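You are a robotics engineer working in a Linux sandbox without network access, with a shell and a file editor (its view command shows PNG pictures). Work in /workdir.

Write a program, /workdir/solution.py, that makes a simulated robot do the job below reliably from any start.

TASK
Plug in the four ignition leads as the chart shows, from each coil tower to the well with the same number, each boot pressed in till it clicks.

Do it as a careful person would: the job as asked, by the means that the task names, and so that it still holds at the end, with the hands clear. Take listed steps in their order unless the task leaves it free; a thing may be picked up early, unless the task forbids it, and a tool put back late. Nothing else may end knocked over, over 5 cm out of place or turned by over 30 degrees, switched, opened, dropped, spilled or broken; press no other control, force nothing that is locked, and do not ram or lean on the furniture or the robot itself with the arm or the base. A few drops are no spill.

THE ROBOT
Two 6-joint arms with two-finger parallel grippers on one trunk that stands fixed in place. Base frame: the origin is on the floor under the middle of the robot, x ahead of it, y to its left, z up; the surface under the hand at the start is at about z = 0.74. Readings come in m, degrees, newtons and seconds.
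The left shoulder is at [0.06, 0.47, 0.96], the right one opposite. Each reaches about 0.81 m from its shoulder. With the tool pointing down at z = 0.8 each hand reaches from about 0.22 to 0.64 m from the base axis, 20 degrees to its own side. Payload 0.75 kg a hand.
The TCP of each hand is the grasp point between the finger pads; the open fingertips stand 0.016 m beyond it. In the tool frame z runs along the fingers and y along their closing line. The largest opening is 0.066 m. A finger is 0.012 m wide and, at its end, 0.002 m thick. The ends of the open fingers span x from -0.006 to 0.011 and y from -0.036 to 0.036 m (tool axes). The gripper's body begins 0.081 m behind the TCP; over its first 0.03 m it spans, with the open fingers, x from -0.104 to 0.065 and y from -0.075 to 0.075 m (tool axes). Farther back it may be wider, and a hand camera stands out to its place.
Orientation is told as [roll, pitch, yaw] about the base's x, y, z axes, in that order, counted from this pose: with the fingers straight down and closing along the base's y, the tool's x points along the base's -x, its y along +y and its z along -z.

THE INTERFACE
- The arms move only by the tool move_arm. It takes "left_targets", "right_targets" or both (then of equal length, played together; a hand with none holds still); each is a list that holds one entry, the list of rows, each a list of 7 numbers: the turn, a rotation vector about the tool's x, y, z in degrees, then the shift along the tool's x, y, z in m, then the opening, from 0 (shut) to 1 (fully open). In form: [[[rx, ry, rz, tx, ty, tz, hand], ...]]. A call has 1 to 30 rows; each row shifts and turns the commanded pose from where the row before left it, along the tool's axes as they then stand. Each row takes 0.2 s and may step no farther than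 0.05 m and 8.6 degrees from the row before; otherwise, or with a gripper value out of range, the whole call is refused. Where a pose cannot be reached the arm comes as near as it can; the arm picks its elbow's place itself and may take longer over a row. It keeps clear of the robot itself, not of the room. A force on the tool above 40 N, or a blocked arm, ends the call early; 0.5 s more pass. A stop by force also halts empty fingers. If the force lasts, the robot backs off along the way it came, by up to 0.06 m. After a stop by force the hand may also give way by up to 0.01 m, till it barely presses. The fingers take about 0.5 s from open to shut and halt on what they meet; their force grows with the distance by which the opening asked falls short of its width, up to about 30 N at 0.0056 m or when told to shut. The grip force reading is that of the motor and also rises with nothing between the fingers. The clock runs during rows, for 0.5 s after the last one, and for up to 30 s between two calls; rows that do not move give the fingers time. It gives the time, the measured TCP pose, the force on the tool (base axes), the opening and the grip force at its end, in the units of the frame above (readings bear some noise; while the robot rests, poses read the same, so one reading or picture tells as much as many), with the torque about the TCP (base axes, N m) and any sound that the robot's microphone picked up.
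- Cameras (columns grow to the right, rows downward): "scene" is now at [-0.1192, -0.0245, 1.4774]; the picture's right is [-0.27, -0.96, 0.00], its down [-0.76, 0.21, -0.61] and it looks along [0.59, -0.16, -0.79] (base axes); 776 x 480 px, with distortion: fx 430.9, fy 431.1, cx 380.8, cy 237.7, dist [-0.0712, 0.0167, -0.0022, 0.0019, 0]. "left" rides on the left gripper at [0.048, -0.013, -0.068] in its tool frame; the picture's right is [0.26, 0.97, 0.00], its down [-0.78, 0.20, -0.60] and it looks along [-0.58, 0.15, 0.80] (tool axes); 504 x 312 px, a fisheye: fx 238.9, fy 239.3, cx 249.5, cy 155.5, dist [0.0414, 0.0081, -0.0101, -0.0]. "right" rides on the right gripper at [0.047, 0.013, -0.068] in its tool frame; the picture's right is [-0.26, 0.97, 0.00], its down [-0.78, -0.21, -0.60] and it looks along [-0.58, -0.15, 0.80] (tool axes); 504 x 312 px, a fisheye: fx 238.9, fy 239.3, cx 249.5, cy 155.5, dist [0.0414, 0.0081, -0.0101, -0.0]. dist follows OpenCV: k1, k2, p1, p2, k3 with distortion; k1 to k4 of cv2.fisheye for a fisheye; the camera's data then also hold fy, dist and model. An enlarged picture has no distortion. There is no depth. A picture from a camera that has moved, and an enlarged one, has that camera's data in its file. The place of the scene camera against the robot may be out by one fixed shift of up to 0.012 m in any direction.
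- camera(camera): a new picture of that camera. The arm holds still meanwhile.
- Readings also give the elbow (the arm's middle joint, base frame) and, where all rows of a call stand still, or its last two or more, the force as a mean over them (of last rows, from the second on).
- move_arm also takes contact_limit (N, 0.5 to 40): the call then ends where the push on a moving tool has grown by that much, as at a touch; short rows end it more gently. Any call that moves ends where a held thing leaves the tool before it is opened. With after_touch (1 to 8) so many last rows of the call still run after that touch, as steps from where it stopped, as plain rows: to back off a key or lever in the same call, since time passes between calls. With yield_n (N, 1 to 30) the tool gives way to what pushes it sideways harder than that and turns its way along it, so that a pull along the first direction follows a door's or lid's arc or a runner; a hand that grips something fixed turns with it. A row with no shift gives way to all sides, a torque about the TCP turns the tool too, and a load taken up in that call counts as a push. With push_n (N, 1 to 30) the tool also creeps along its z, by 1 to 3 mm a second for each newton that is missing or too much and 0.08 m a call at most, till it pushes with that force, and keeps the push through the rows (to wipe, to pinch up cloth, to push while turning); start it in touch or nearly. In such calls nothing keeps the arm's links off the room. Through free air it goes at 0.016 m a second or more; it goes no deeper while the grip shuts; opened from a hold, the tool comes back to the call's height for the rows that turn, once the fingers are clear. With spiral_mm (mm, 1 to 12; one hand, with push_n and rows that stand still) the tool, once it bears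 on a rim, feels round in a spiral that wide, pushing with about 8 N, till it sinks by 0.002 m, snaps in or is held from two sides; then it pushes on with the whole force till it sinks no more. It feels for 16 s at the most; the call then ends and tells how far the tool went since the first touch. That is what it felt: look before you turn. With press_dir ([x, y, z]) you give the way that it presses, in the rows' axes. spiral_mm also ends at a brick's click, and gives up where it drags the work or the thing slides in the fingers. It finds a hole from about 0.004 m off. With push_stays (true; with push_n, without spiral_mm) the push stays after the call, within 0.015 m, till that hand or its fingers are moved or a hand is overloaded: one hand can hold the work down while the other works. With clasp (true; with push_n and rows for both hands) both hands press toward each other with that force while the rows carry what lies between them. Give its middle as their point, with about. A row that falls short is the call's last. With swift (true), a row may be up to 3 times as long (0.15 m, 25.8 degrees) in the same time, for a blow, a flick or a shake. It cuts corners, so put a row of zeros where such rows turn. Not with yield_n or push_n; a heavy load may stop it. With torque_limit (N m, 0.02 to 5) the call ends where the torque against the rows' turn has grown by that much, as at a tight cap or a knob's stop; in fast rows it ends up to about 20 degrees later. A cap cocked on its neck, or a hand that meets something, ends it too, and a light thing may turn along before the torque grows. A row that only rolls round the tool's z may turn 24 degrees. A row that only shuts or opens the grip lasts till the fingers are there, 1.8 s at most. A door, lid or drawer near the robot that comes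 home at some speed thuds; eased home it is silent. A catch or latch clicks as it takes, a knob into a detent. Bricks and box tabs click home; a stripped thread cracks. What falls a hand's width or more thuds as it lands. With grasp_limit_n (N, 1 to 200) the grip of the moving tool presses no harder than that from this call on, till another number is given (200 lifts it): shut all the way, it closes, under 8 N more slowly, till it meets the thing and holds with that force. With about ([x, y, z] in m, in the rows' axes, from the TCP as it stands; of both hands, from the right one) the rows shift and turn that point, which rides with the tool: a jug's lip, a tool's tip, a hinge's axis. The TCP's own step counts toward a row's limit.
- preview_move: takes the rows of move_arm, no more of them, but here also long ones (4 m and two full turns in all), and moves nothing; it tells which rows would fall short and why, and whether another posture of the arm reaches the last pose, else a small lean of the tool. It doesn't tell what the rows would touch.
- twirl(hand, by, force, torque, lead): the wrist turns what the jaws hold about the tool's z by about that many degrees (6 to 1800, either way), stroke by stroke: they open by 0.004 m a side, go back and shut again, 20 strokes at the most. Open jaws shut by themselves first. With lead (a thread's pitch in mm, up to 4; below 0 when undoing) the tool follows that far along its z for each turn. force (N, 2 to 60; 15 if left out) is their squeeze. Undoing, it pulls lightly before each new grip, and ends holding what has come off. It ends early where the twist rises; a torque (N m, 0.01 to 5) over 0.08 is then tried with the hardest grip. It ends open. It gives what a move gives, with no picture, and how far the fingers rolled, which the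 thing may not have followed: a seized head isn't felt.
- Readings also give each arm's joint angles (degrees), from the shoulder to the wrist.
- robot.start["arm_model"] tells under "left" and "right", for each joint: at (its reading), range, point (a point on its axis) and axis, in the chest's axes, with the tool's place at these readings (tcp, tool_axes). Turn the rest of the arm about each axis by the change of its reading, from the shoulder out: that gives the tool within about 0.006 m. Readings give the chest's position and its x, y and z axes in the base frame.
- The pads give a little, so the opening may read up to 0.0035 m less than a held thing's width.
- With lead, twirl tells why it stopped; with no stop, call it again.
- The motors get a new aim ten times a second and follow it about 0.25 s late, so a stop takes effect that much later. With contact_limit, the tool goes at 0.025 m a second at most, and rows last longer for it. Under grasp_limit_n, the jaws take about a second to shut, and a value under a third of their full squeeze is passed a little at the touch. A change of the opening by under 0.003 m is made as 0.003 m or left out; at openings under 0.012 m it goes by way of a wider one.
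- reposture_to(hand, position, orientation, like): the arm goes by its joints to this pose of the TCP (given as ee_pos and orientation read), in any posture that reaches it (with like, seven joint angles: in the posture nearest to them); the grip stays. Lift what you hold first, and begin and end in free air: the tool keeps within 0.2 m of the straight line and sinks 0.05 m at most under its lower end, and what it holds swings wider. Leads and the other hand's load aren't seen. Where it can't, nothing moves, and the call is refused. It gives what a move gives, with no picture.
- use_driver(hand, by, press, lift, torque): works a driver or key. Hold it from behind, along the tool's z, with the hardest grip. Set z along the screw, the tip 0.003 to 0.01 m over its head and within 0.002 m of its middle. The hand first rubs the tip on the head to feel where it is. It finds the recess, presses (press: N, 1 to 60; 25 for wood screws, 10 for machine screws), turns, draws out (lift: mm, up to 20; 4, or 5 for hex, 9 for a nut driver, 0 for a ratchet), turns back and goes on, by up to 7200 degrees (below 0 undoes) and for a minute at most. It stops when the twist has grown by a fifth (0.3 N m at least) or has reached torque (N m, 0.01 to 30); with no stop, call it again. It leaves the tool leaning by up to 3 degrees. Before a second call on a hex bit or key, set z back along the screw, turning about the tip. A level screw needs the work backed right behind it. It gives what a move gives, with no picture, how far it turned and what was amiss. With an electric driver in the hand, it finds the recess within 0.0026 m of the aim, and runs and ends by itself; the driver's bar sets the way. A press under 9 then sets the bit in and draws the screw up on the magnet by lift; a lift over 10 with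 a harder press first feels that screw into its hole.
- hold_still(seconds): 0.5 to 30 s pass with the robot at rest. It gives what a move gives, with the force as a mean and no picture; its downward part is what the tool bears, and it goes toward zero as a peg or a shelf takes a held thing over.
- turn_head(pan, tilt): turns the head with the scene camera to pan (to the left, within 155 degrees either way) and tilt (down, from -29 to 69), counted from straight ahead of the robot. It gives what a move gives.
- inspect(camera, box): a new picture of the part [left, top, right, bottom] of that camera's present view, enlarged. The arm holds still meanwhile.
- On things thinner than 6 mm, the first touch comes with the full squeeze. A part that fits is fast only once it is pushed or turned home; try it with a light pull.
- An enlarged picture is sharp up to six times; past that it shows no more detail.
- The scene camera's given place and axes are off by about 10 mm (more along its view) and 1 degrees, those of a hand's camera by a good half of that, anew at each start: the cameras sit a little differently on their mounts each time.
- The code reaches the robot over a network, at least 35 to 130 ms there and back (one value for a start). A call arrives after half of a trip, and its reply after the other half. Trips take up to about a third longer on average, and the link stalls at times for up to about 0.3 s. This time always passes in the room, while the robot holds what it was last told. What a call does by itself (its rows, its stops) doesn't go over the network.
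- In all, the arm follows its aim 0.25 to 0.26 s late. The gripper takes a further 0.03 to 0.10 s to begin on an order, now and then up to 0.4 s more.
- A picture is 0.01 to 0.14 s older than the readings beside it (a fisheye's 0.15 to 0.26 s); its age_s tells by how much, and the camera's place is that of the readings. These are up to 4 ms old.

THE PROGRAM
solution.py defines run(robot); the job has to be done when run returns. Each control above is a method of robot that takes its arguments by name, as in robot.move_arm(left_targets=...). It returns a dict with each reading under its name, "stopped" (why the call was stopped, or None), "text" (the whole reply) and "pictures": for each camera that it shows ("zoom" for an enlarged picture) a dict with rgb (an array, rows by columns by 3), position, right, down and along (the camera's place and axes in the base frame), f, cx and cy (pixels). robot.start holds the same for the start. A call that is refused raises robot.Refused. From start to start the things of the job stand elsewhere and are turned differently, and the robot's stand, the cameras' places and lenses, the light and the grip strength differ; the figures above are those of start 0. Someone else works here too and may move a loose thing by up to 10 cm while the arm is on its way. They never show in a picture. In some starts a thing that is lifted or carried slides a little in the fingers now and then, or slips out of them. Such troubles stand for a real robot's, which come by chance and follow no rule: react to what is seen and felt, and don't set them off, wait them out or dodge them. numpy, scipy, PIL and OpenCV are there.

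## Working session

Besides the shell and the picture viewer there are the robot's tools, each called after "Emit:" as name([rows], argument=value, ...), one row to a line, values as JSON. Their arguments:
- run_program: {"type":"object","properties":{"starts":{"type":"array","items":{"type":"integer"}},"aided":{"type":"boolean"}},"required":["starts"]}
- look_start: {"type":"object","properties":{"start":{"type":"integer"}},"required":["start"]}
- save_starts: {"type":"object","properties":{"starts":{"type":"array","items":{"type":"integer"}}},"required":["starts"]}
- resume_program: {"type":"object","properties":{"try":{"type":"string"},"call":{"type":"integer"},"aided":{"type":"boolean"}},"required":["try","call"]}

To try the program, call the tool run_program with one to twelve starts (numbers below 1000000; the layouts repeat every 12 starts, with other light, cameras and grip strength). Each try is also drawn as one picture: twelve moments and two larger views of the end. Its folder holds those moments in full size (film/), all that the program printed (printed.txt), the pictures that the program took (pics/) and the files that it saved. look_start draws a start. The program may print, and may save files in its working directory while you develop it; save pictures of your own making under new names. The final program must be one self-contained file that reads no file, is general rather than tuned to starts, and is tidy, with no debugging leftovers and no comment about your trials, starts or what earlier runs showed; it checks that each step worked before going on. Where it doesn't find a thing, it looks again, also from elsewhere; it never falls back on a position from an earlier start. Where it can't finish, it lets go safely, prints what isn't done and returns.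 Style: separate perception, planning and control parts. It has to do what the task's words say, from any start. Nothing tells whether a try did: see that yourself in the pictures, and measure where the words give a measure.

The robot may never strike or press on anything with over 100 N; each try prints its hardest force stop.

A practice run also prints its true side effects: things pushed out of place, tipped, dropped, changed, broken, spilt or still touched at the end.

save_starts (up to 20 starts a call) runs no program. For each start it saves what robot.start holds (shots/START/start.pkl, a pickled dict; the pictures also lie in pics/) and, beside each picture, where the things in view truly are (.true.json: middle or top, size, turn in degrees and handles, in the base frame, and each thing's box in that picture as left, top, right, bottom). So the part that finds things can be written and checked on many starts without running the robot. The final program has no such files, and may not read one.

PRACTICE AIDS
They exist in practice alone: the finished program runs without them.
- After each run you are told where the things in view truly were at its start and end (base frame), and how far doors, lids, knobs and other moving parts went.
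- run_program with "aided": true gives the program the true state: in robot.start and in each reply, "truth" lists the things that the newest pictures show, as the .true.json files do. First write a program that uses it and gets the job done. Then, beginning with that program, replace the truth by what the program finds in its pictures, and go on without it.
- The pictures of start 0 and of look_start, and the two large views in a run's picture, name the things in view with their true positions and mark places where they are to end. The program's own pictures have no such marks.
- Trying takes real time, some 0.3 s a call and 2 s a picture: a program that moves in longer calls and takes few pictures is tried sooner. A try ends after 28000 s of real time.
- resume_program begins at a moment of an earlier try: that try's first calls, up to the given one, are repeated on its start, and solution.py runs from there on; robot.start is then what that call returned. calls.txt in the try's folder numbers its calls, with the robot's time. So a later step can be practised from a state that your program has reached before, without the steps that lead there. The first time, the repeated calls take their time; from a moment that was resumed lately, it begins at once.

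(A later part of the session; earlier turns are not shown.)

View /workdir/tmp/a.png

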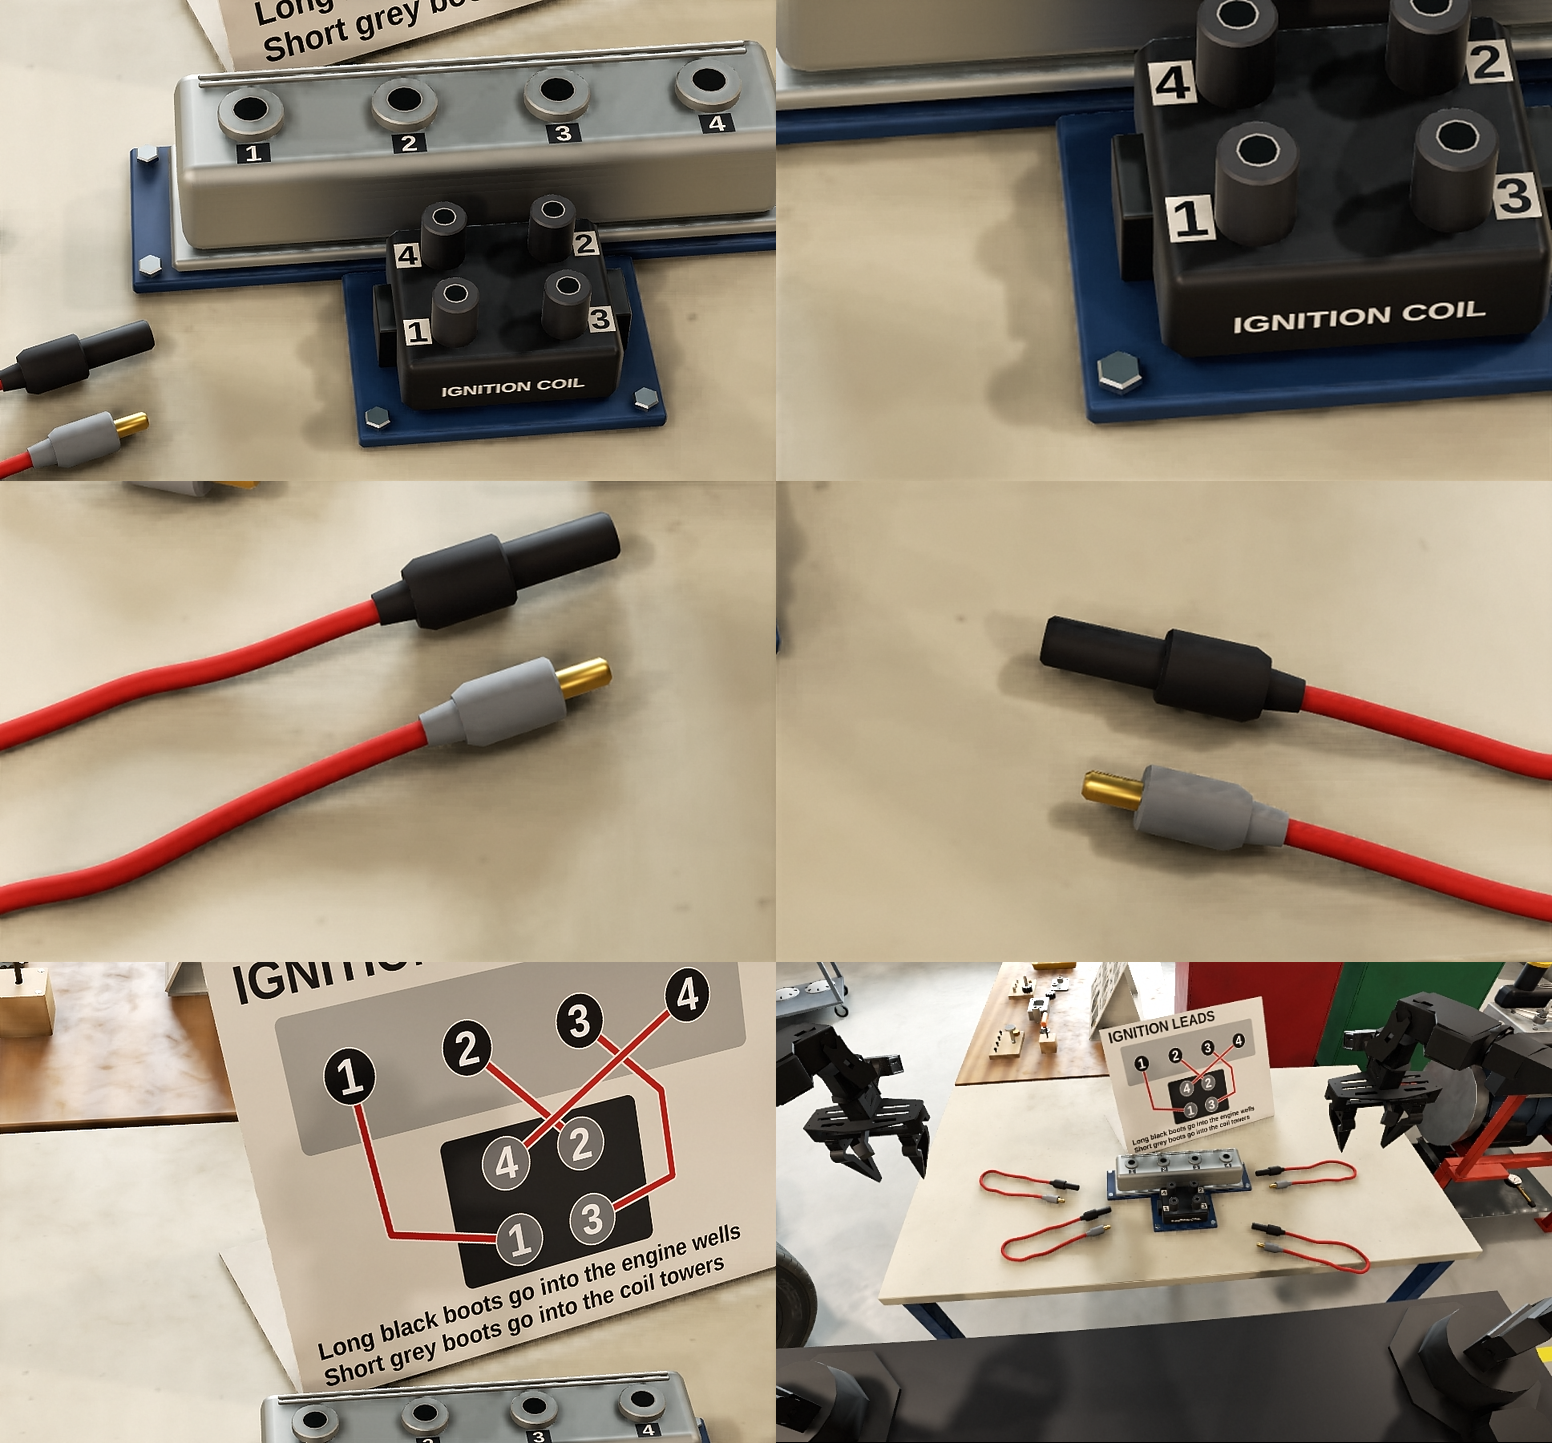

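```bash
mkdir -p /workdir/dev && cd /workdir/dev && cat > base.py <<'E'
import numpy as np, cv2, pickle, time
from scipy.spatial.transform import Rotation as Rot
from scipy.optimize import least_squares
UP=np.array([0.,0,1]); TABLE=0.74
R0=np.diag([-1.,1,-1])
CT=np.array([[0.,0,1],[0,1,0],[-1,0,0]])
def unit(v): v=np.asarray(v,float); return v/np.linalg.norm(v)
def rv(v): return Rot.from_rotvec(v).as_matrix()
def logr(R): return Rot.from_matrix(R).as_rotvec()
def Rx(a): return rv([np.radians(a),0,0])
def Ry(a): return rv([0,np.radians(a),0])
def Rz(a): return rv([0,0,np.radians(a)])
def rot_of(o): return Rot.from_euler('xyz',o,degrees=True).as_matrix()@R0
def pose(R,p):
    T=np.eye(4); T[:3,:3]=R; T[:3,3]=p; return T
def inv(T): return pose(T[:3,:3].T,-T[:3,:3].T@T[:3,3])
def wrap(a): return (a+180)%360-180
L1,L2,L3,OFF=0.3059,0.30,0.1997,11.31
LIM=np.array([[-175,175],[-104,70],[2,178],[-175,175],[-105,126],[-175,175.]])
class Kin:
    def __init__(s,side):
        s.s=-1 if side=='left' else 1
        s.S=np.array([0.06,-0.47*s.s,0.96])
    def fk(s,q):
        A=Rz(s.s*q[0]); E=s.S+A@Ry(q[1]+OFF)@np.array([0,0,L1])
        F=A@Ry(q[1]+q[2]-90); W=E+F[:,0]*L2
        R=F@Rx(s.s*q[3])@Ry(q[4])@Rx(s.s*q[5])@CT
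        return pose(R,W+R[:,2]*L3)
    def ik(s,T):
        W=T[:3,3]-L3*T[:3,2]-s.S
        az=np.degrees(np.arctan2(W[1],W[0])); r=np.hypot(W[0],W[1]); D=np.linalg.norm(W)
        if D>L1+L2-1e-4: return []
        el=np.degrees(np.arctan2(W[2],r))
        a1=np.degrees(np.arccos((L1**2+D**2-L2**2)/(2*L1*D))); a2=np.degrees(np.arccos((L2**2+D**2-L1**2)/(2*L2*D)))
        q2=90-(el+a1)-OFF; pitch=a2-el; q3=pitch+90-q2
        M=(Rz(az)@Ry(pitch)).T@T[:3,:3]@CT.T
        b=np.degrees(np.arccos(np.clip(M[0,0],-1,1)))
        a=np.degrees(np.arctan2(M[1,0],-M[2,0])); c=np.degrees(np.arctan2(M[0,1],M[0,2]))
        return [np.array([s.s*az,q2,q3,wrap(s.s*a),b,wrap(s.s*c)]),np.array([s.s*az,q2,q3,wrap(s.s*a+180),-b,wrap(s.s*c+180)])]
def grasp_R(d,alpha):
    a=np.radians(alpha); z=-UP*np.cos(a)+d*np.sin(a); x=d*np.cos(a)+UP*np.sin(a)
    return np.column_stack([x,np.cross(z,x),z])
def insert_R(az,alpha):
    return Rz(az)@Ry(alpha)@CT
class Arm:
    def __init__(s,bot,side): s.bot=bot; s.side=side; s.kin=Kin(side); s.grip=1.0
    @property
    def T(s): r=s.bot.last; return pose(rot_of(r[s.side+'_orientation']),r[s.side+'_ee_pos'])
    @property
    def q(s): return np.array(s.bot.last[s.side+'_joint angles'])[[0,1,3,4,5,6]]
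    def rows(s,Ts,T0=None):
        T0=s.T if T0 is None else T0; out=[]
        for T in Ts:
            D=inv(T0)@T; out.append([*np.degrees(logr(D[:3,:3])),*D[:3,3],s.grip]); T0=T
        return [[float(x) for x in r] for r in out]
    def play(s,rows,**kw):
        for i in range(0,len(rows),30):
            r=s.bot.call('move_arm',**{s.side+'_targets':[rows[i:i+30]]},**kw)
            if r['stopped']: print('STOP',r['stopped']); break
        return r
    def line(s,T,step=0.03,turn=7,**kw):
        A=s.T; w=logr(A[:3,:3].T@T[:3,:3]); dp=T[:3,3]-A[:3,3]
        n=int(max(np.linalg.norm(dp)/step,np.degrees(np.linalg.norm(w))/turn))+1
        return s.play(s.rows([pose(A[:3,:3]@rv(w*k/n),A[:3,3]+dp*k/n) for k in range(1,n+1)]),**kw)
    def joints(s,q,step=0.03,turn=7,**kw):
        q0=s.q; n=1
        while True:
            Ts=[s.kin.fk(q0+(q-q0)*k/n) for k in range(n+1)]
            rows=s.rows(Ts[1:],Ts[0]); a=np.array(rows)
            if np.linalg.norm(a[:,:3],axis=1).max()<turn and np.linalg.norm(a[:,3:6],axis=1).max()<step: break
            n+=1
        return s.play(rows,**kw)
    def best(s,T):
        c=[q for q in s.kin.ik(T) if (q>LIM[:,0]+3).all() and (q<LIM[:,1]-3).all()]
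        return min(c,key=lambda q:np.abs(q-s.q).sum())
    def set_grip(s,g,n=1,**kw):
        s.grip=g; return s.play([[0,0,0,0,0,0,g]]*n,**kw)
    def err(s,T):
        A=s.T; return np.round((A[:3,3]-T[:3,3])*1000,1),np.round(np.degrees(logr(A[:3,:3]@T[:3,:3].T)),1)
    def state(s):
        r=s.bot.last; k=s.side
        return f"t={r['t']} p={r[k+'_ee_pos']} F={r[k+'_contact_force']} w={r[k+'_gripper_width']} ff={r[k+'_finger_force']} q={s.q}"
class Bot:
    def __init__(s,robot):
        s.robot=robot; s.last=dict(robot.start); s.left=Arm(s,'left'); s.right=Arm(s,'right'); s.log=[]; s.n=0
    def call(s,name,**kw):
        r=getattr(s.robot,name)(**kw); s.n+=1
        s.last.update({k:v for k,v in r.items() if k not in('pictures',)})
        extra=[l for l in r['text'].split('\n') if not l.startswith(('t:','left_','right_','chest','head','taken')) and 'times;' not in l]
        if extra: print('  [%d]'%s.n,extra)
        return r
    def shot(s,cam,box=None,tag=''):
        r=s.call('camera',camera=cam) if box is None else s.call('inspect',camera=cam,box=[int(b) for b in box])
        p=r['pictures'][cam if box is None else 'zoom']
        s.log.append(dict(n=s.n,cam=cam,tag=tag,pic=p,truth=r.get('truth'),TL=s.left.T,TR=s.right.T,qL=s.left.q,qR=s.right.q,wL=s.last['left_gripper_width'],wR=s.last['right_gripper_width']))
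        return p
    def save(s): pickle.dump(s.log,open('log.pkl','wb'))
def scene_box(p,P,w):
    d=np.array(P)-p['position']; u,v=p['cx']+p['f']*(d@p['right'])/(d@p['along']), p['cy']+p['f']*(d@p['down'])/(d@p['along'])
    return [max(0,u-w),max(0,v-w*.62),min(775,u+w),min(479,v+w*.62)]
E
cat > mk.sh <<'E'
#!/bin/bash
cd /workdir/dev; cat "$@" > ../solution.py
E
chmod +x mk.sh
cat > mont.py <<'E'
import sys,glob
from PIL import Image,ImageDraw
# usage: mont.py run cols width n1 n2 ...
run=sorted(glob.glob(f'/workdir/runs/{sys.argv[1]}*'))[0]; cols=int(sys.argv[2]); W=int(sys.argv[3]); H=int(W*0.62)
fs=[]
for a in sys.argv[4:]:
    if a=='all': fs+=[f for f in sorted(glob.glob(run+'/pics/*.png')) if '000_' not in f]
    elif a.isdigit(): fs+=sorted(glob.glob(run+'/pics/%03d_*.png'%int(a)))
    else: fs+=sorted(glob.glob(run+'/'+a))
M=Image.new('RGB',(W*cols,H*((len(fs)+cols-1)//cols)))
for i,f in enumerate(fs):
    im=Image.open(f).convert('RGB'); k=min(W/im.width,H/im.height); im=im.resize((int(im.width*k),int(im.height*k)),Image.LANCZOS)
    ImageDraw.Draw(im).text((3,3),f.split('/')[-1][:-4],fill=(0,255,0)); M.paste(im,((i%cols)*W,(i//cols)*H))
M.save('/workdir/tmp/a.png')
E
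python3 - <<'E'
from base import *
np.set_printoptions(precision=1,suppress=True)
st=pickle.load(open('../shots/0/start.pkl','rb'))
for side in('left','right'):
    k=Kin(side); q=np.array(st['arm_model'][side]['at'])[[0,1,3,4,5,6]]
    T=k.fk(q); print((T[:3,3]-st[side+'_ee_pos'])*1000,np.degrees(logr(T[:3,:3].T@rot_of(st[side+'_orientation']))),k.ik(T),q)
k=Kin('left')
for c,y in [((.478,.09),16),((.568,.162),-21),((.599,.317),20),((.342,.054),-32),((.628,.168),8)]:
    d=np.array([np.sin(np.radians(y)),-np.cos(np.radians(y)),0])
    print(c,y,k.ik(pose(grasp_R(d,35),[*c,.76])))
for P in[(.57,-.04,.85),(.57,.03,.85),(.57,.15,.85),(.48,-.09,.84)]:
  for az in(-90,-70,-45,-20,0):
    print(P,az,k.ik(pose(insert_R(az,35),P)))
E
```

```text
[ 0.1 -0.3 -0.1] [ 0.  -0.  -0.1] [array([55.2, 32.1, 59. , -0. , 90.4, 54.8]), array([  55.2,   32.1,   59. ,  180. ,  -90.4, -125.1])] [55.2 32.1 59.  -0.  90.4 54.9]
[ 0.1  0.4 -0.2] [-0.  -0.1  0. ] [array([41.3, 10.1, 80.4,  0. , 90.8, 41. ]), array([  41.3,   10.1,   80.4, -180. ,  -90.8, -139. ])] [41.3 10.1 80.4  0.  90.8 41. ]
(0.478, 0.09) 16 [array([34.9, 44.8, 88.7, 51.6, 27.5, 98.1]), array([  34.9,   44.8,   88.7, -128.4,  -27.5,  -81.9])]
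(0.568, 0.162) -21 [array([20.1, 67.6, 40.9, 36.3, 75.4, 78.4]), array([  20.1,   67.6,   40.9, -143.7,  -75.4, -101.6])]
(0.599, 0.317) 20 [array([ 5.2, 49.4, 79. , 46.6, 45.6, 83.3]), array([   5.2,   49.4,   79. , -133.4,  -45.6,  -96.7])]
(0.342, 0.054) -32 [array([42.9, 44.4, 89.7, 47.7, 49.6, 67.8]), array([  42.9,   44.4,   89.7, -132.3,  -49.6, -112.2])]
(0.628, 0.168) 8 [array([ 18.9,  67.1,  41.8,  36.6,  59.2, 101. ]), array([  18.9,   67.1,   41.8, -143.4,  -59.2,  -79. ])]
(0.57, -0.04, 0.85) -90 []
(0.57, -0.04, 0.85) -70 [array([ 38.1,  60.7,  46.7,  51.9,  33.3, -66.5]), array([  38.1,   60.7,   46.7, -128.1,  -33.3,  113.5])]
(0.57, -0.04, 0.85) -45 [array([45. , 55.4, 57.3,  0. , 12.2,  0. ]), array([  45. ,   55.4,   57.3, -180. ,  -12.2, -180. ])]
(0.57, -0.04, 0.85) -20 [array([ 51.9,  60.7,  46.7, -51.9,  33.3,  66.5]), array([  51.9,   60.7,   46.7,  128.1,  -33.3, -113.5])]
(0.57, -0.04, 0.85) 0 []
(0.57, 0.03, 0.85) -90 [array([ 28.5,  61.6,  44.9,  58.6,  57.5, -88. ]), array([  28.5,   61.6,   44.9, -121.4,  -57.5,   92. ])]
(0.57, 0.03, 0.85) -70 [array([ 32.2,  50.9,  66.6,  67.2,  33. , -87.4]), array([  32.2,   50.9,   66.6, -112.8,  -33. ,   92.6])]
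(0.57, 0.03, 0.85) -45 [array([ 39.4,  46. ,  76.5,  59.4,   5.3, -62.4]), array([  39.4,   46. ,   76.5, -120.6,   -5.3,  117.6])]
(0.57, 0.03, 0.85) -20 [array([ 47.1,  48.4,  71.6, -70.5,  23.4,  85.3]), array([ 47.1,  48.4,  71.6, 109.5, -23.4, -94.7])]
(0.57, 0.03, 0.85) 0 [array([ 51.8,  56. ,  56.2, -62.2,  46.7,  88.5]), array([ 51.8,  56. ,  56.2, 117.8, -46.7, -91.5])]
(0.57, 0.15, 0.85) -90 [array([  17.1,   50.2,   67.9,   63.4,   61.2, -105.7]), array([  17.1,   50.2,   67.9, -116.6,  -61.2,   74.3])]
(0.57, 0.15, 0.85) -70 [array([  20.1,   41.5,   85.4,   77.3,   40. , -107.9]), array([  20.1,   41.5,   85.4, -102.7,  -40. ,   72.1])]
(0.57, 0.15, 0.85) -45 [array([  27.4,   35.8,   97. ,  113.8,   15.7, -125. ]), array([ 27.4,  35.8,  97. , -66.2, -15.7,  55. ])]
(0.57, 0.15, 0.85) -20 [array([  36.5,   35.7,   97.2, -116.1,   15.1,  126.5]), array([ 36.5,  35.7,  97.2,  63.9, -15.1, -53.5])]
(0.57, 0.15, 0.85) 0 [array([ 42.7,  39.7,  89.1, -82.8,  34.1, 109.3]), array([ 42.7,  39.7,  89.1,  97.2, -34.1, -70.7])]
(0.48, -0.09, 0.84) -90 [array([ 43.3,  61.8,  46.5,  58.3,  44.4, -80.4]), array([  43.3,   61.8,   46.5, -121.7,  -44.4,   99.6])]
(0.48, -0.09, 0.84) -70 [array([ 48.1,  53.7,  62.9,  60.6,  20.5, -71.9]), array([  48.1,   53.7,   62.9, -119.4,  -20.5,  108.1])]
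(0.48, -0.09, 0.84) -45 [array([ 55.6,  52.3,  65.8, -50. ,  11.3,  55.6]), array([  55.6,   52.3,   65.8,  130. ,  -11.3, -124.4])]
(0.48, -0.09, 0.84) -20 [array([ 62.2,  59.6,  50.9, -59.5,  39.6,  80. ]), array([  62.2,   59.6,   50.9,  120.5,  -39.6, -100. ])]
(0.48, -0.09, 0.84) 0 []
```

```bash
cd /workdir/dev && cat > e1.py <<'E'
def run(robot):
    np.set_printoptions(precision=3,suppress=True)
    b=Bot(robot); L,R=b.left,b.right
    tr=robot.start['truth']
    b.call('reposture_to',hand='right',position=[0.35,-0.35,1.05],orientation=[0,0,0])
    b.call('turn_head',pan=-3,tilt=50)
    t=[t for t in tr if t['name'].startswith('long')][1]
    y=np.radians(t['yaw']); d=np.array([np.sin(y),-np.cos(y),0]); c=np.array(t['centre'])-d*0.009
    G=grasp_R(d,35); L.grip=0.55
    P=c-G[:,2]*0.011
    T=pose(G,P+UP*0.06)
    L.joints(L.best(T)); print(L.err(T),L.state())
    L.set_grip(0.55,2); print(L.err(T),L.state())
    L.line(T); print(L.err(T),L.state())
    L.line(T); print(L.err(T),L.state())
    b.shot('left'); sp=b.shot('scene'); b.shot('scene',scene_box(sp,c+UP*0.03,70))
    T=pose(G,P+UP*0.015)
    L.line(T,step=0.01); print(L.err(T),L.state())
    L.line(T,step=0.01); print(L.err(T),L.state())
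    b.shot('left'); b.shot('scene',scene_box(sp,c+UP*0.03,70))
    b.save()
E
./mk.sh base.py e1.py
```

```text
(no output)
```

Emit:
run_program(starts=[0], aided=true)

```text
start 0: the program ran to its end; ended at 12 s after 13 calls; force stops 0; side effects: none; picture: runs/003_start0/film.png
truly, at the start (base frame, m): ignition lead middle [0.588, 0.286, 0.745]; long plug boot middle [0.568, 0.162, 0.75], turned -21.0 degrees; short coil boot middle [0.529, 0.184, 0.749], turned -11.0 degrees; ignition lead middle [0.419, 0.201, 0.745]; long plug boot middle [0.478, 0.09, 0.75], turned 16.0 degrees; short coil boot middle [0.433, 0.084, 0.749], turned 26.0 degrees; ignition lead middle [0.338, -0.379, 0.745]; long plug boot middle [0.403, -0.272, 0.75], turned -22.0 degrees; short coil boot middle [0.359, -0.264, 0.749], turned -20.0 degrees; ignition lead middle [0.56, -0.444, 0.745]; long plug boot middle [0.568, -0.319, 0.75], turned 5.0 degrees; short coil boot middle [0.526, -0.332, 0.749], turned 14.0 degrees
truly, at the end (base frame, m): ignition lead middle [0.588, 0.286, 0.745]; long plug boot middle [0.568, 0.162, 0.75], turned -21.0 degrees; short coil boot middle [0.529, 0.184, 0.749], turned -11.0 degrees; ignition lead middle [0.419, 0.201, 0.745]; long plug boot middle [0.478, 0.09, 0.75], turned 16.0 degrees; short coil boot middle [0.433, 0.084, 0.749], turned 26.0 degrees; ignition lead middle [0.338, -0.379, 0.745]; long plug boot middle [0.403, -0.272, 0.75], turned -22.0 degrees; short coil boot middle [0.359, -0.264, 0.749], turned -20.0 degrees; ignition lead middle [0.56, -0.444, 0.745]; long plug boot middle [0.568, -0.319, 0.75], turned 5.0 degrees; short coil boot middle [0.526, -0.332, 0.749], turned 14.0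 degrees; ignition chart middle [0.804, -0.159, 0.873], turned -71.0 degrees
  [3] ["left joints allow a turn about the tool's z of: [280.0, -70.0]"]
(array([ 1.8, -4.5,  7.4]), array([-0.9, -0.5, -0.3])) t=7.0 p=[0.4756, 0.1002, 0.8264] F=[0.3, 0.0, 0.5] w=0.0361 ff=0.0 q=[ 33.9  35.5  91.8  45.5  32.  104.4]
  [4] ["left joints allow a turn about the tool's z of: [280.0, -70.0]"]
(array([ 1.8, -4.1,  7. ]), array([-0.7, -0.4, -0.1])) t=8.0 p=[0.4756, 0.1006, 0.826] F=[-0.6, -0.5, 0.3] w=0.0361 ff=0.1 q=[ 33.9  35.5  91.8  45.3  32.  104.9]
  [5] ["left joints allow a turn about the tool's z of: [280.0, -70.0]"]
(array([-0.4, -1.9,  0.7]), array([-0.3, -0.2, -0.3])) t=8.7 p=[0.4734, 0.1028, 0.8197] F=[0.3, -0.8, 1.1] w=0.0361 ff=0.0 q=[ 33.8  35.9  92.3  45.5  31.7 104.2]
  [6] ["left joints allow a turn about the tool's z of: [280.0, -70.0]"]
(array([ 0.4,  1. , -0.9]), array([0.2, 0.1, 0. ])) t=9.7 p=[0.4742, 0.1057, 0.8181] F=[1.0, -0.5, 1.0] w=0.0361 ff=0.0 q=[ 33.7  36.   92.3  44.6  31.8 105.2]
  [10] ["left joints allow a turn about the tool's z of: [270.0, -80.0]"]
(array([0.7, 1. , 2.2]), array([-0.2, -0.2,  0.3])) t=11.5 p=[0.4745, 0.1057, 0.7762] F=[0.2, -0.7, 0.9] w=0.0361 ff=0.0 q=[33.6 41.1 92.8 52.8 27.7 96. ]
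  [11] ["left joints allow a turn about the tool's z of: [270.0, -80.0]"]
(array([-1.4,  3. , -4.4]), array([0.5, 0.6, 0.4])) t=12.3 p=[0.4724, 0.1077, 0.7696] F=[-1.6, 1.3, 1.5] w=0.0361 ff=0.0 q=[33.6 41.7 92.8 52.  27.8 96.9]
```

```bash
cd /workdir/dev && python3 mont.py 003 2 776 7 9 12 13; ls ../runs/003*
```

```text
calls.txt
film
film.png
log.pkl
pics
printed.txt
solution.py
```

View /workdir/tmp/a.png

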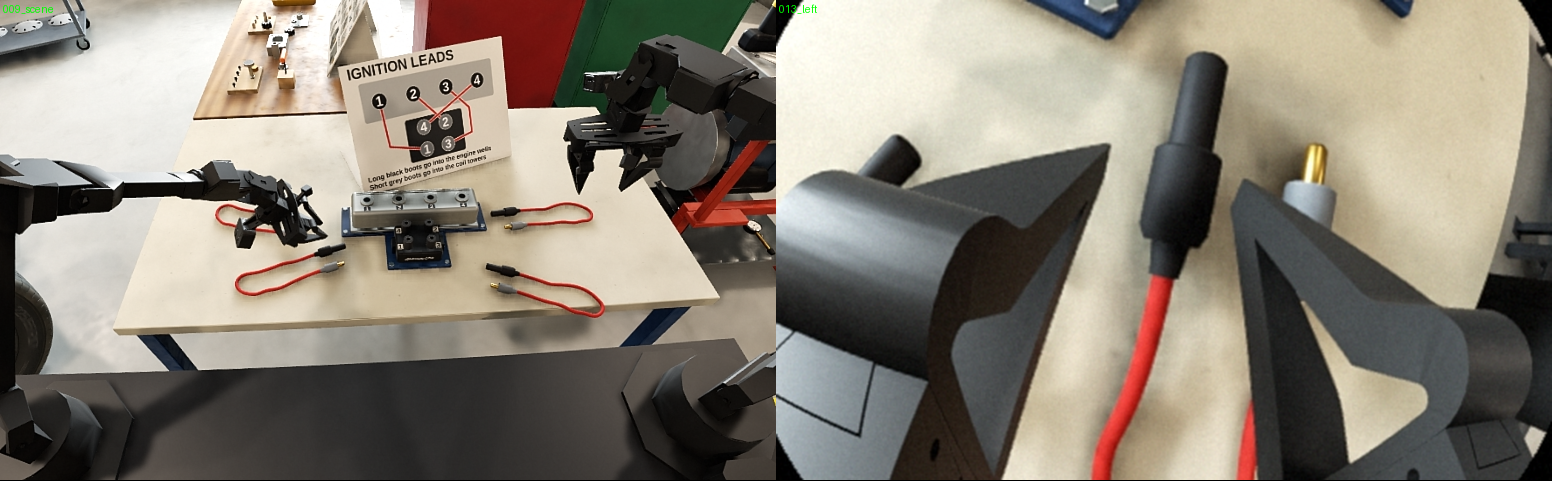

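```bash
cd /workdir/dev && cat ../runs/003*/calls.txt | head -20; ls ../runs/003*/pics; cat > ml.py <<'E'
import sys,glob,pickle
from PIL import Image,ImageDraw
# usage: ml.py run cols width [idx|tag ...]
run=sorted(glob.glob(f'/workdir/runs/{sys.argv[1]}*'))[0]; cols=int(sys.argv[2]); W=int(sys.argv[3]); H=int(W*0.62)
log=pickle.load(open(run+'/log.pkl','rb'))
ix=[]
for a in sys.argv[4:]:
    if a.lstrip('-').isdigit(): ix.append(int(a))
    elif ':' in a: ix+=list(range(len(log)))[slice(*[int(x) if x else None for x in a.split(':')])]
    else: ix+=[i for i,e in enumerate(log) if e['tag'].startswith(a) or e['cam']==a]
ix=ix or range(len(log))
M=Image.new('RGB',(W*cols,H*((len(ix)+cols-1)//cols)))
for i,j in enumerate(ix):
    e=log[j]; im=Image.fromarray(e['pic']['rgb']); k=min(W/im.width,H/im.height); im=im.resize((int(im.width*k),int(im.height*k)),Image.LANCZOS)
    ImageDraw.Draw(im).text((3,3),f"{j} n{e['n']} {e['cam']} {e['tag']}",fill=(0,255,0)); M.paste(im,((i%cols)*W,(i//cols)*H))
M.save('/workdir/tmp/a.png')
E
python3 ml.py 003 2 640 0 2 3 4
```

```text
1 1.2 s reposture_to
2 2.4 s turn_head
3 7.0 s move_arm
4 8.0 s move_arm
5 8.7 s move_arm
6 9.7 s move_arm
7 9.8 s camera
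8 9.8 s camera
9 9.9 s inspect
10 11.5 s move_arm
11 12.3 s move_arm
12 12.3 s camera
13 12.4 s inspect
000_left.json
000_left.png
000_right.json
000_right.png
000_scene.json
000_scene.png
008_left.json
008_left.png
009_scene.json
009_scene.png
010_zoom.json
010_zoom.png
013_left.json
013_left.png
014_zoom.json
014_zoom.png
```

View /workdir/tmp/a.png

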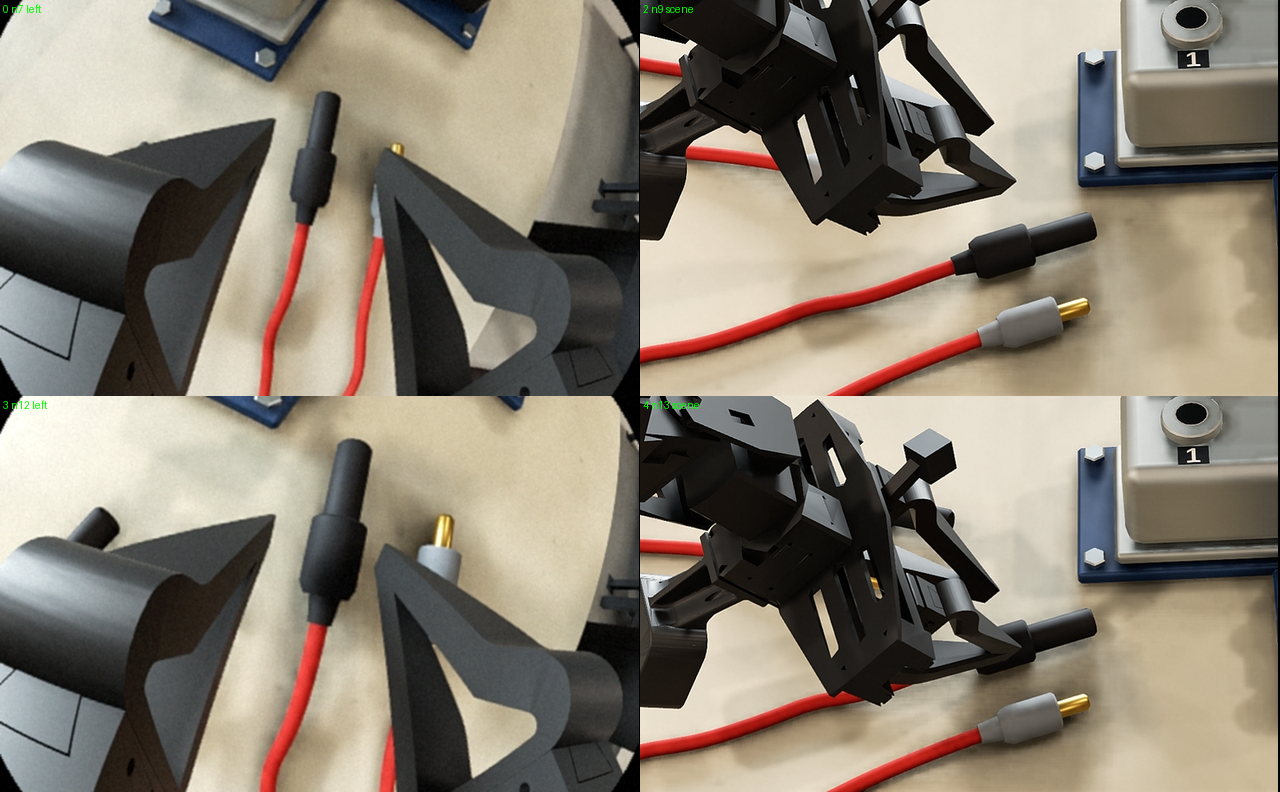

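```bash
cd /workdir/dev && python3 - <<'E'
import re
s=open('base.py').read()
s=s.replace("and 'times;' not in l]","and 'times;' not in l and 'joints allow' not in l]")
open('base.py','w').write(s)
E
cat > e1.py <<'E'
def run(robot):
    np.set_printoptions(precision=3,suppress=True)
    b=Bot(robot); L,R=b.left,b.right
    tr=robot.start['truth']
    b.call('reposture_to',hand='right',position=[0.35,-0.35,1.05],orientation=[0,0,0])
    b.call('turn_head',pan=-3,tilt=50)
    t=[t for t in tr if t['name'].startswith('long')][1]
    y=np.radians(t['yaw']); d=np.array([np.sin(y),-np.cos(y),0]); c=np.array(t['centre'])-d*0.009
    G=grasp_R(d,35); L.grip=0.55
    P=c-G[:,2]*0.011
    T=pose(G,P+UP*0.06)
    L.joints(L.best(T)); L.line(T)
    sp=b.shot('scene')
    T=pose(G,P+UP*0.012)
    L.line(T,step=0.01); print(L.err(T),L.state())
    b.shot('left')
    L.line(pose(G,L.T[:3,3]-UP*0.03),step=0.002,contact_limit=4); print(L.err(T),L.state())
    b.shot('left');b.shot('scene',scene_box(sp,c+UP*0.03,70))
    L.line(pose(L.T[:3,:3],L.T[:3,3]+UP*0.002)); print(L.err(T),L.state())
    L.set_grip(0,3); print(L.err(T),L.state())
    b.shot('left')
    L.line(pose(G,P+UP*0.10)); print(L.state())
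    b.shot('left');b.shot('scene',scene_box(sp,c+UP*0.03,160))
    T=pose(insert_R(-65,35),[0.52,0.08,0.90])
    q0=L.q; q=L.best(T); print(q)
    for k in (1/3,2/3,1):
        L.joints(q0+(q-q0)*k); print(L.state())
        b.shot('left');b.shot('scene',scene_box(sp,c+UP*0.03,160))
    print([ (t['name'],t['centre'],t.get('yaw'),t.get('tilt')) for t in b.last['truth'] if 'boot' in t['name']])
    b.save()
E
./mk.sh base.py e1.py
```

```text
(no output)
```

Emit:
run_program(starts=[0], aided=true)

```text
start 0: the program ran to its end; ended at 24 s after 25 calls; force stops 0; side effects: ig lead well is still touched; picture: runs/004_start0/film.png
truly, at the start (base frame, m): ignition lead middle [0.588, 0.286, 0.745]; long plug boot middle [0.568, 0.162, 0.75], turned -21.0 degrees; short coil boot middle [0.529, 0.184, 0.749], turned -11.0 degrees; ignition lead middle [0.419, 0.201, 0.745]; long plug boot middle [0.478, 0.09, 0.75], turned 16.0 degrees; short coil boot middle [0.433, 0.084, 0.749], turned 26.0 degrees; ignition lead middle [0.338, -0.379, 0.745]; long plug boot middle [0.403, -0.272, 0.75], turned -22.0 degrees; short coil boot middle [0.359, -0.264, 0.749], turned -20.0 degrees; ignition lead middle [0.56, -0.444, 0.745]; long plug boot middle [0.568, -0.319, 0.75], turned 5.0 degrees; short coil boot middle [0.526, -0.332, 0.749], turned 14.0 degrees
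truly, at the end (base frame, m): ignition lead middle [0.591, 0.285, 0.745]; long plug boot middle [0.568, 0.162, 0.75], turned -19.0 degrees; short coil boot middle [0.549, 0.178, 0.749], turned 169.0 degrees; ignition lead middle [0.562, 0.099, 0.991]; long plug boot middle [0.52, 0.078, 0.888], turned 121.0 degrees; short coil boot middle [0.556, 0.09, 0.865], turned 122.0 degrees; ignition lead middle [0.338, -0.379, 0.745]; long plug boot middle [0.403, -0.272, 0.75], turned -22.0 degrees; short coil boot middle [0.359, -0.264, 0.749], turned -20.0 degrees; ignition lead middle [0.56, -0.444, 0.745]; long plug boot middle [0.568, -0.319, 0.75], turned 5.0 degrees; short coil boot middle [0.526, -0.332, 0.749], turned 14.0 degrees; ignition chart middle [0.804, -0.159, 0.873], turned -71.0 degrees
(array([-1.9,  1.5, -1.2]), array([0.4, 0.5, 0.6])) t=9.3 p=[0.4719, 0.1062, 0.7698] F=[0.3, -0.9, 1.3] w=0.0361 ff=0.0 q=[33.8 41.7 92.7 52.1 27.6 97.2]
  [8] ["stopped in row 12 (left hand): the force on the tool changed by as much as was asked; the commanded pose now lies on the row's line, as far along as the tool got"]
STOP stopped in row 12 (left hand): the force on the tool changed by as much as was asked; the commanded pose now lies on the row's line, as far along as the tool got
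(array([ -1.9,   3.1, -19.5]), array([0.2, 0.4, 0.2])) t=12.3 p=[0.4719, 0.1078, 0.7515] F=[0.3, -1.8, 2.6] w=0.0358 ff=0.0 q=[33.5 44.1 92.7 56.4 26.6 91.9]
(array([ -1.9,   3.2, -19.4]), array([0.2, 0.3, 0. ])) t=13.2 p=[0.4719, 0.1079, 0.7516] F=[1.4, -1.2, 1.3] w=0.0358 ff=0.0 q=[33.5 44.1 92.7 56.2 26.6 91.9]
(array([ -3.1,   3.2, -19.6]), array([0.4, 0.6, 0.2])) t=14.6 p=[0.4707, 0.1079, 0.7514] F=[0.6, -0.7, 1.3] w=0.0126 ff=29.8 q=[33.7 44.  92.7 55.4 26.7 93. ]
t=16.0 p=[0.4688, 0.1093, 0.8487] F=[0.4, -0.1, -2.0] w=0.0126 ff=29.8 q=[ 33.7  31.8  92.5  39.3  35.5 111.2]
[  31.736   32.194   91.708 -101.819  -27.325   82.635]
t=18.6 p=[0.5577, 0.1523, 0.8684] F=[-1.6, -0.1, -1.1] w=0.0129 ff=30.2 q=[ 33.2  31.7  91.6  -7.2  15.7 102.1]
t=21.1 p=[0.5859, 0.1172, 0.9226] F=[1.1, -1.2, -1.0] w=0.0129 ff=29.9 q=[ 32.3  31.7  91.6 -49.7  -6.6  87. ]
t=23.6 p=[0.5192, 0.0797, 0.9046] F=[1.0, 0.2, 0.0] w=0.0129 ff=30.3 q=[  31.7   31.7   91.8 -101.8  -27.5   82.3]
[('long plug boot', [0.568, 0.162, 0.75], -19.0, 90), ('short coil boot', [0.549, 0.178, 0.749], 169.0, 90), ('long plug boot', [0.52, 0.078, 0.888], 121.0, 2), ('short coil boot', [0.555, 0.09, 0.865], 122.0, 15), ('long plug boot', [0.403, -0.272, 0.75], -22.0, 90), ('short coil boot', [0.359, -0.264, 0.749], -20.0, 90), ('long plug boot', [0.568, -0.319, 0.75], 5.0, 90), ('short coil boot', [0.526, -0.332, 0.749], 14.0, 90)]
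```

```bash
cd /workdir/dev && python3 ml.py 004 3 520 1:
```

```text
(no output)
```

View /workdir/tmp/a.png

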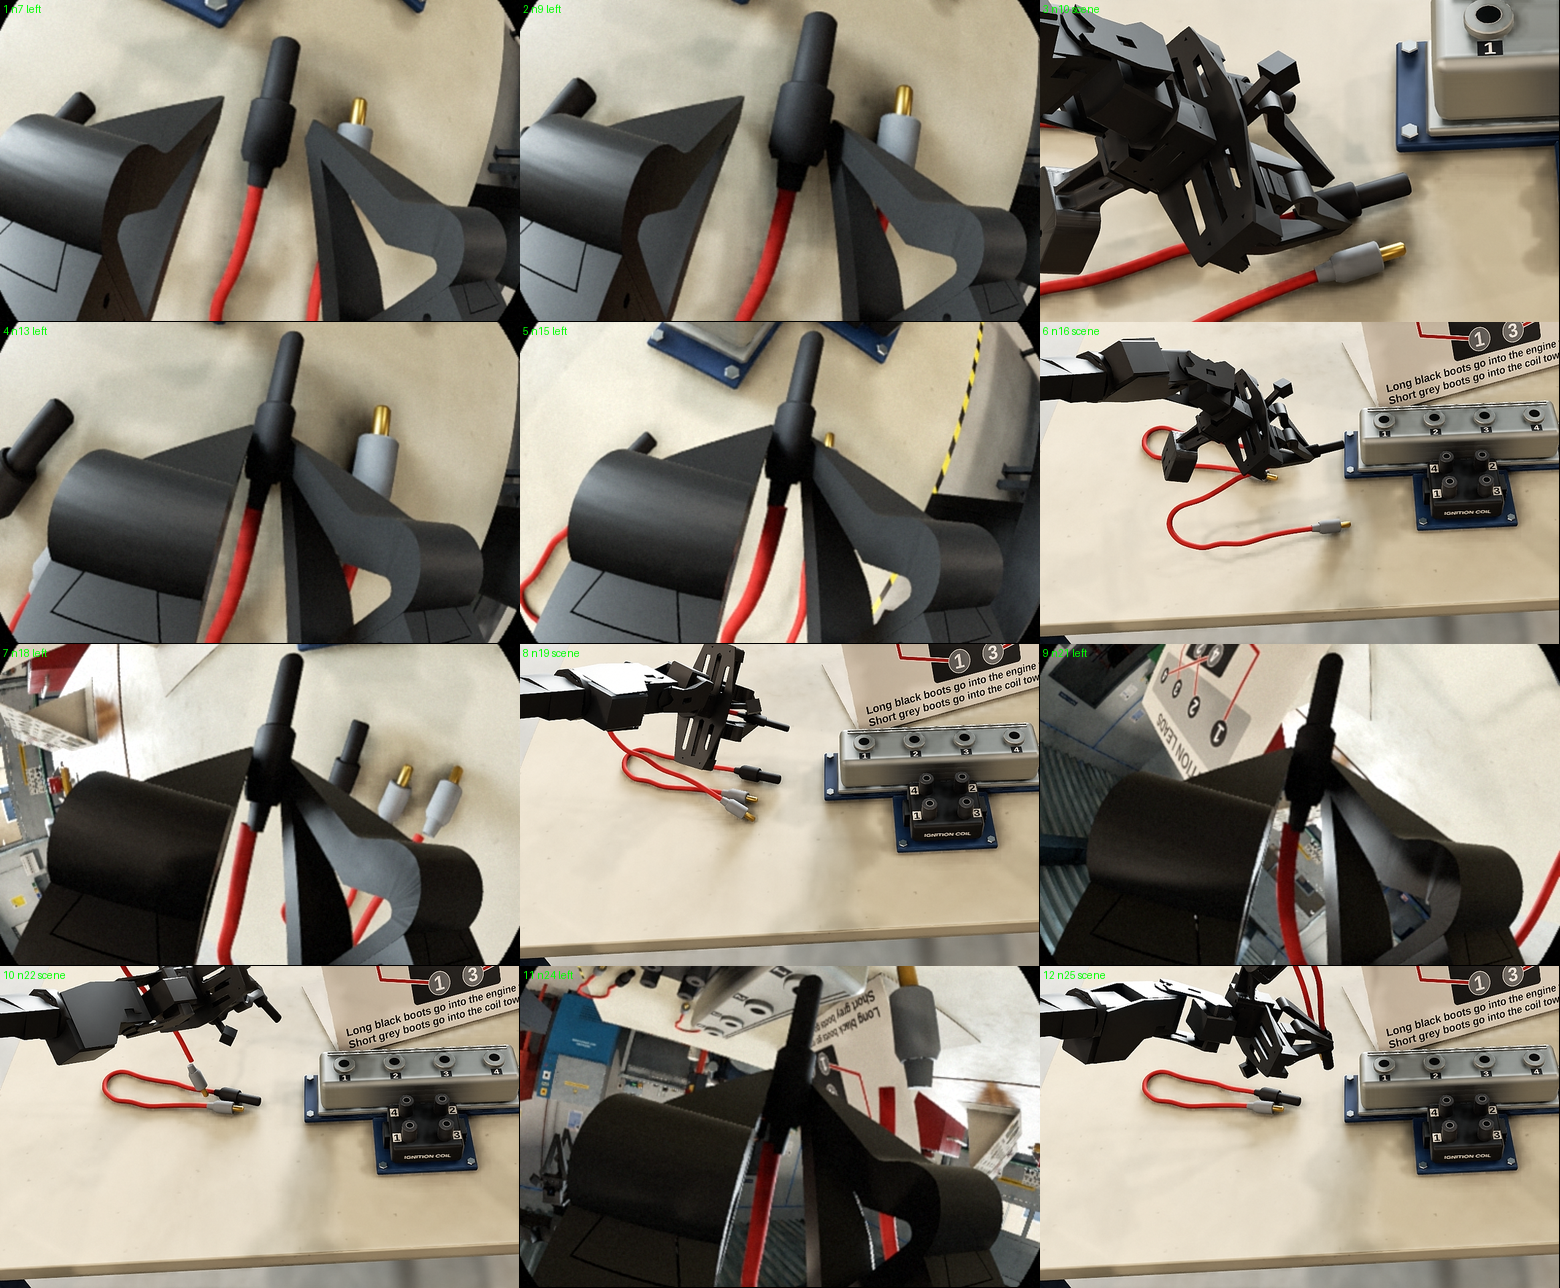

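```bash
cd /workdir/dev && cat > e2.py <<'E'
def run(robot):
    np.set_printoptions(precision=3,suppress=True)
    b=Bot(robot); L,R=b.left,b.right
    tr=robot.start['truth']
    for A in (L,R): b.call('reposture_to',hand=A.side,position=[0.30,-0.35*A.kin.s,1.08],orientation=[0,0,0])
    b.call('turn_head',pan=0,tilt=50)
    sp=b.shot('scene',tag='full')
    hsv=cv2.cvtColor(sp['rgb'],cv2.COLOR_RGB2HSV); m=(hsv[...,0]>100)&(hsv[...,0]<125)&(hsv[...,1]>110)&(hsv[...,2]>25); m[:150]=0; m[300:]=0; m[:,:240]=0; m[:,540:]=0
    v,u=np.nonzero(m); u0,v0=(np.percentile(u,2)+np.percentile(u,98))/2,(np.percentile(v,2)+np.percentile(v,98))/2-8
    ray=sp['along']+sp['right']*(u0-sp['cx'])/sp['f']+sp['down']*(v0-sp['cy'])/sp['f']; C=sp['position']+ray*(0.77-sp['position'][2])/ray[2]; print(C)
    b.shot('scene',[u0-90,v0-56,u0+90,v0+56],tag='engine')
    for y in (0.28,-0.28): b.shot('scene',scene_box(sp,[0.45,C[1]+y,0.75],130),tag='side')
    for A in (L,R):
        s=A.kin.s; q0=A.q
        for az,al,back,up in ((60,60,0.12,0.10),(65,45,0.13,0.07),(30,50,0.11,0.09)):
            G=insert_R(s*az,al); T=pose(G,C-unit(G[:,2]*[1,1,0])*back+UP*(up+0.02))
            A.joints(A.best(T)); b.shot(A.side,tag='eng')
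        A.joints(q0)
    b.save()
E
./mk.sh base.py e2.py
```

```text
(no output)
```

Emit:
run_program(starts=[0,1,5], aided=true)

```text
start 0: the program ran to its end; ended at 34 s after 22 calls; force stops 0; side effects: none; picture: runs/005_start0/film.png
truly, at the start (base frame, m): ignition lead middle [0.588, 0.286, 0.745]; long plug boot middle [0.568, 0.162, 0.75], turned -21.0 degrees; short coil boot middle [0.529, 0.184, 0.749], turned -11.0 degrees; ignition lead middle [0.419, 0.201, 0.745]; long plug boot middle [0.478, 0.09, 0.75], turned 16.0 degrees; short coil boot middle [0.433, 0.084, 0.749], turned 26.0 degrees; ignition lead middle [0.338, -0.379, 0.745]; long plug boot middle [0.403, -0.272, 0.75], turned -22.0 degrees; short coil boot middle [0.359, -0.264, 0.749], turned -20.0 degrees; ignition lead middle [0.56, -0.444, 0.745]; long plug boot middle [0.568, -0.319, 0.75], turned 5.0 degrees; short coil boot middle [0.526, -0.332, 0.749], turned 14.0 degrees
truly, at the end (base frame, m): ignition lead middle [0.588, 0.286, 0.745]; long plug boot middle [0.568, 0.162, 0.75], turned -21.0 degrees; short coil boot middle [0.529, 0.184, 0.749], turned -11.0 degrees; ignition lead middle [0.419, 0.201, 0.745]; long plug boot middle [0.478, 0.09, 0.75], turned 16.0 degrees; short coil boot middle [0.433, 0.084, 0.749], turned 26.0 degrees; ignition lead middle [0.338, -0.379, 0.745]; long plug boot middle [0.403, -0.272, 0.75], turned -22.0 degrees; short coil boot middle [0.359, -0.264, 0.749], turned -20.0 degrees; ignition lead middle [0.56, -0.444, 0.745]; long plug boot middle [0.568, -0.319, 0.75], turned 5.0 degrees; short coil boot middle [0.526, -0.332, 0.749], turned 14.0 degrees
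[ 0.468 -0.113  0.77 ]
  [20] ["right hand out of reach, approached as far as the arm can: row 5 (row 5: the arm can't take that pose from this posture; short by 0.013 m and 6.0 degrees)"]

start 1: the program ran to its end; ended at 35 s after 23 calls; force stops 0; side effects: none; picture: runs/005_start1/film.png
truly, at the start (base frame, m): ignition lead middle [0.579, 0.314, 0.745]; long plug boot middle [0.581, 0.188, 0.75], turned -11.0 degrees; short coil boot middle [0.539, 0.203, 0.749], turned -1.0 degrees; ignition lead middle [0.454, 0.27, 0.745]; long plug boot middle [0.439, 0.145, 0.75], turned -18.0 degrees; short coil boot middle [0.4, 0.166, 0.749], turned -9.0 degrees; ignition lead middle [0.386, -0.367, 0.745]; long plug boot middle [0.434, -0.251, 0.75], turned -13.0 degrees; short coil boot middle [0.389, -0.25, 0.749], turned -4.0 degrees; ignition lead middle [0.524, -0.449, 0.745]; long plug boot middle [0.563, -0.33, 0.75], turned -9.0 degrees; short coil boot middle [0.518, -0.332, 0.749], turned 0.0 degrees; ignition chart middle [0.748, -0.008, 0.873], turned -98.0 degrees
truly, at the end (base frame, m): ignition lead middle [0.579, 0.314, 0.745]; long plug boot middle [0.581, 0.188, 0.75], turned -11.0 degrees; short coil boot middle [0.539, 0.203, 0.749], turned -1.0 degrees; ignition lead middle [0.454, 0.27, 0.745]; long plug boot middle [0.439, 0.145, 0.75], turned -18.0 degrees; short coil boot middle [0.4, 0.166, 0.749], turned -9.0 degrees; ignition lead middle [0.386, -0.367, 0.745]; long plug boot middle [0.434, -0.251, 0.75], turned -13.0 degrees; short coil boot middle [0.389, -0.25, 0.749], turned -4.0 degrees; ignition lead middle [0.524, -0.449, 0.745]; long plug boot middle [0.563, -0.33, 0.75], turned -9.0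 degrees; short coil boot middle [0.518, -0.332, 0.749], turned 0.0 degrees
[ 0.462 -0.031  0.77 ]

start 5: the program ran to its end; ended at 34 s after 23 calls; force stops 0; side effects: none; picture: runs/005_start5/film.png
truly, at the start (base frame, m): ignition lead middle [0.428, 0.252, 0.748]; long plug boot middle [0.516, 0.156, 0.75], turned 31.0 degrees; short coil boot middle [0.449, 0.135, 0.749], turned 5.0 degrees; ignition lead middle [0.405, 0.15, 0.751]; long plug boot middle [0.372, 0.035, 0.753], turned -39.0 degrees; short coil boot middle [0.342, 0.054, 0.749], turned -32.0 degrees; ignition lead middle [0.277, -0.354, 0.744]; long plug boot middle [0.364, -0.262, 0.75], turned -33.0 degrees; short coil boot middle [0.322, -0.245, 0.749], turned -34.0 degrees; ignition lead middle [0.662, -0.443, 0.745]; long plug boot middle [0.619, -0.325, 0.75], turned 29.0 degrees; short coil boot middle [0.585, -0.355, 0.749], turned 38.0 degrees; ignition chart middle [0.778, -0.023, 0.873], turned -82.0 degrees
truly, at the end (base frame, m): ignition lead middle [0.428, 0.252, 0.748]; long plug boot middle [0.516, 0.156, 0.75], turned 31.0 degrees; short coil boot middle [0.449, 0.135, 0.749], turned 5.0 degrees; ignition lead middle [0.405, 0.15, 0.751]; long plug boot middle [0.372, 0.035, 0.753], turned -39.0 degrees; short coil boot middle [0.342, 0.054, 0.749], turned -32.0 degrees; ignition lead middle [0.277, -0.354, 0.744]; long plug boot middle [0.364, -0.262, 0.75], turned -33.0 degrees; short coil boot middle [0.322, -0.245, 0.749], turned -34.0 degrees; ignition lead middle [0.662, -0.443, 0.745]; long plug boot middle [0.619, -0.325, 0.75], turned 29.0 degrees; short coil boot middle [0.585, -0.355, 0.749], turned 38.0 degrees
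[ 0.474 -0.051  0.77 ]
```

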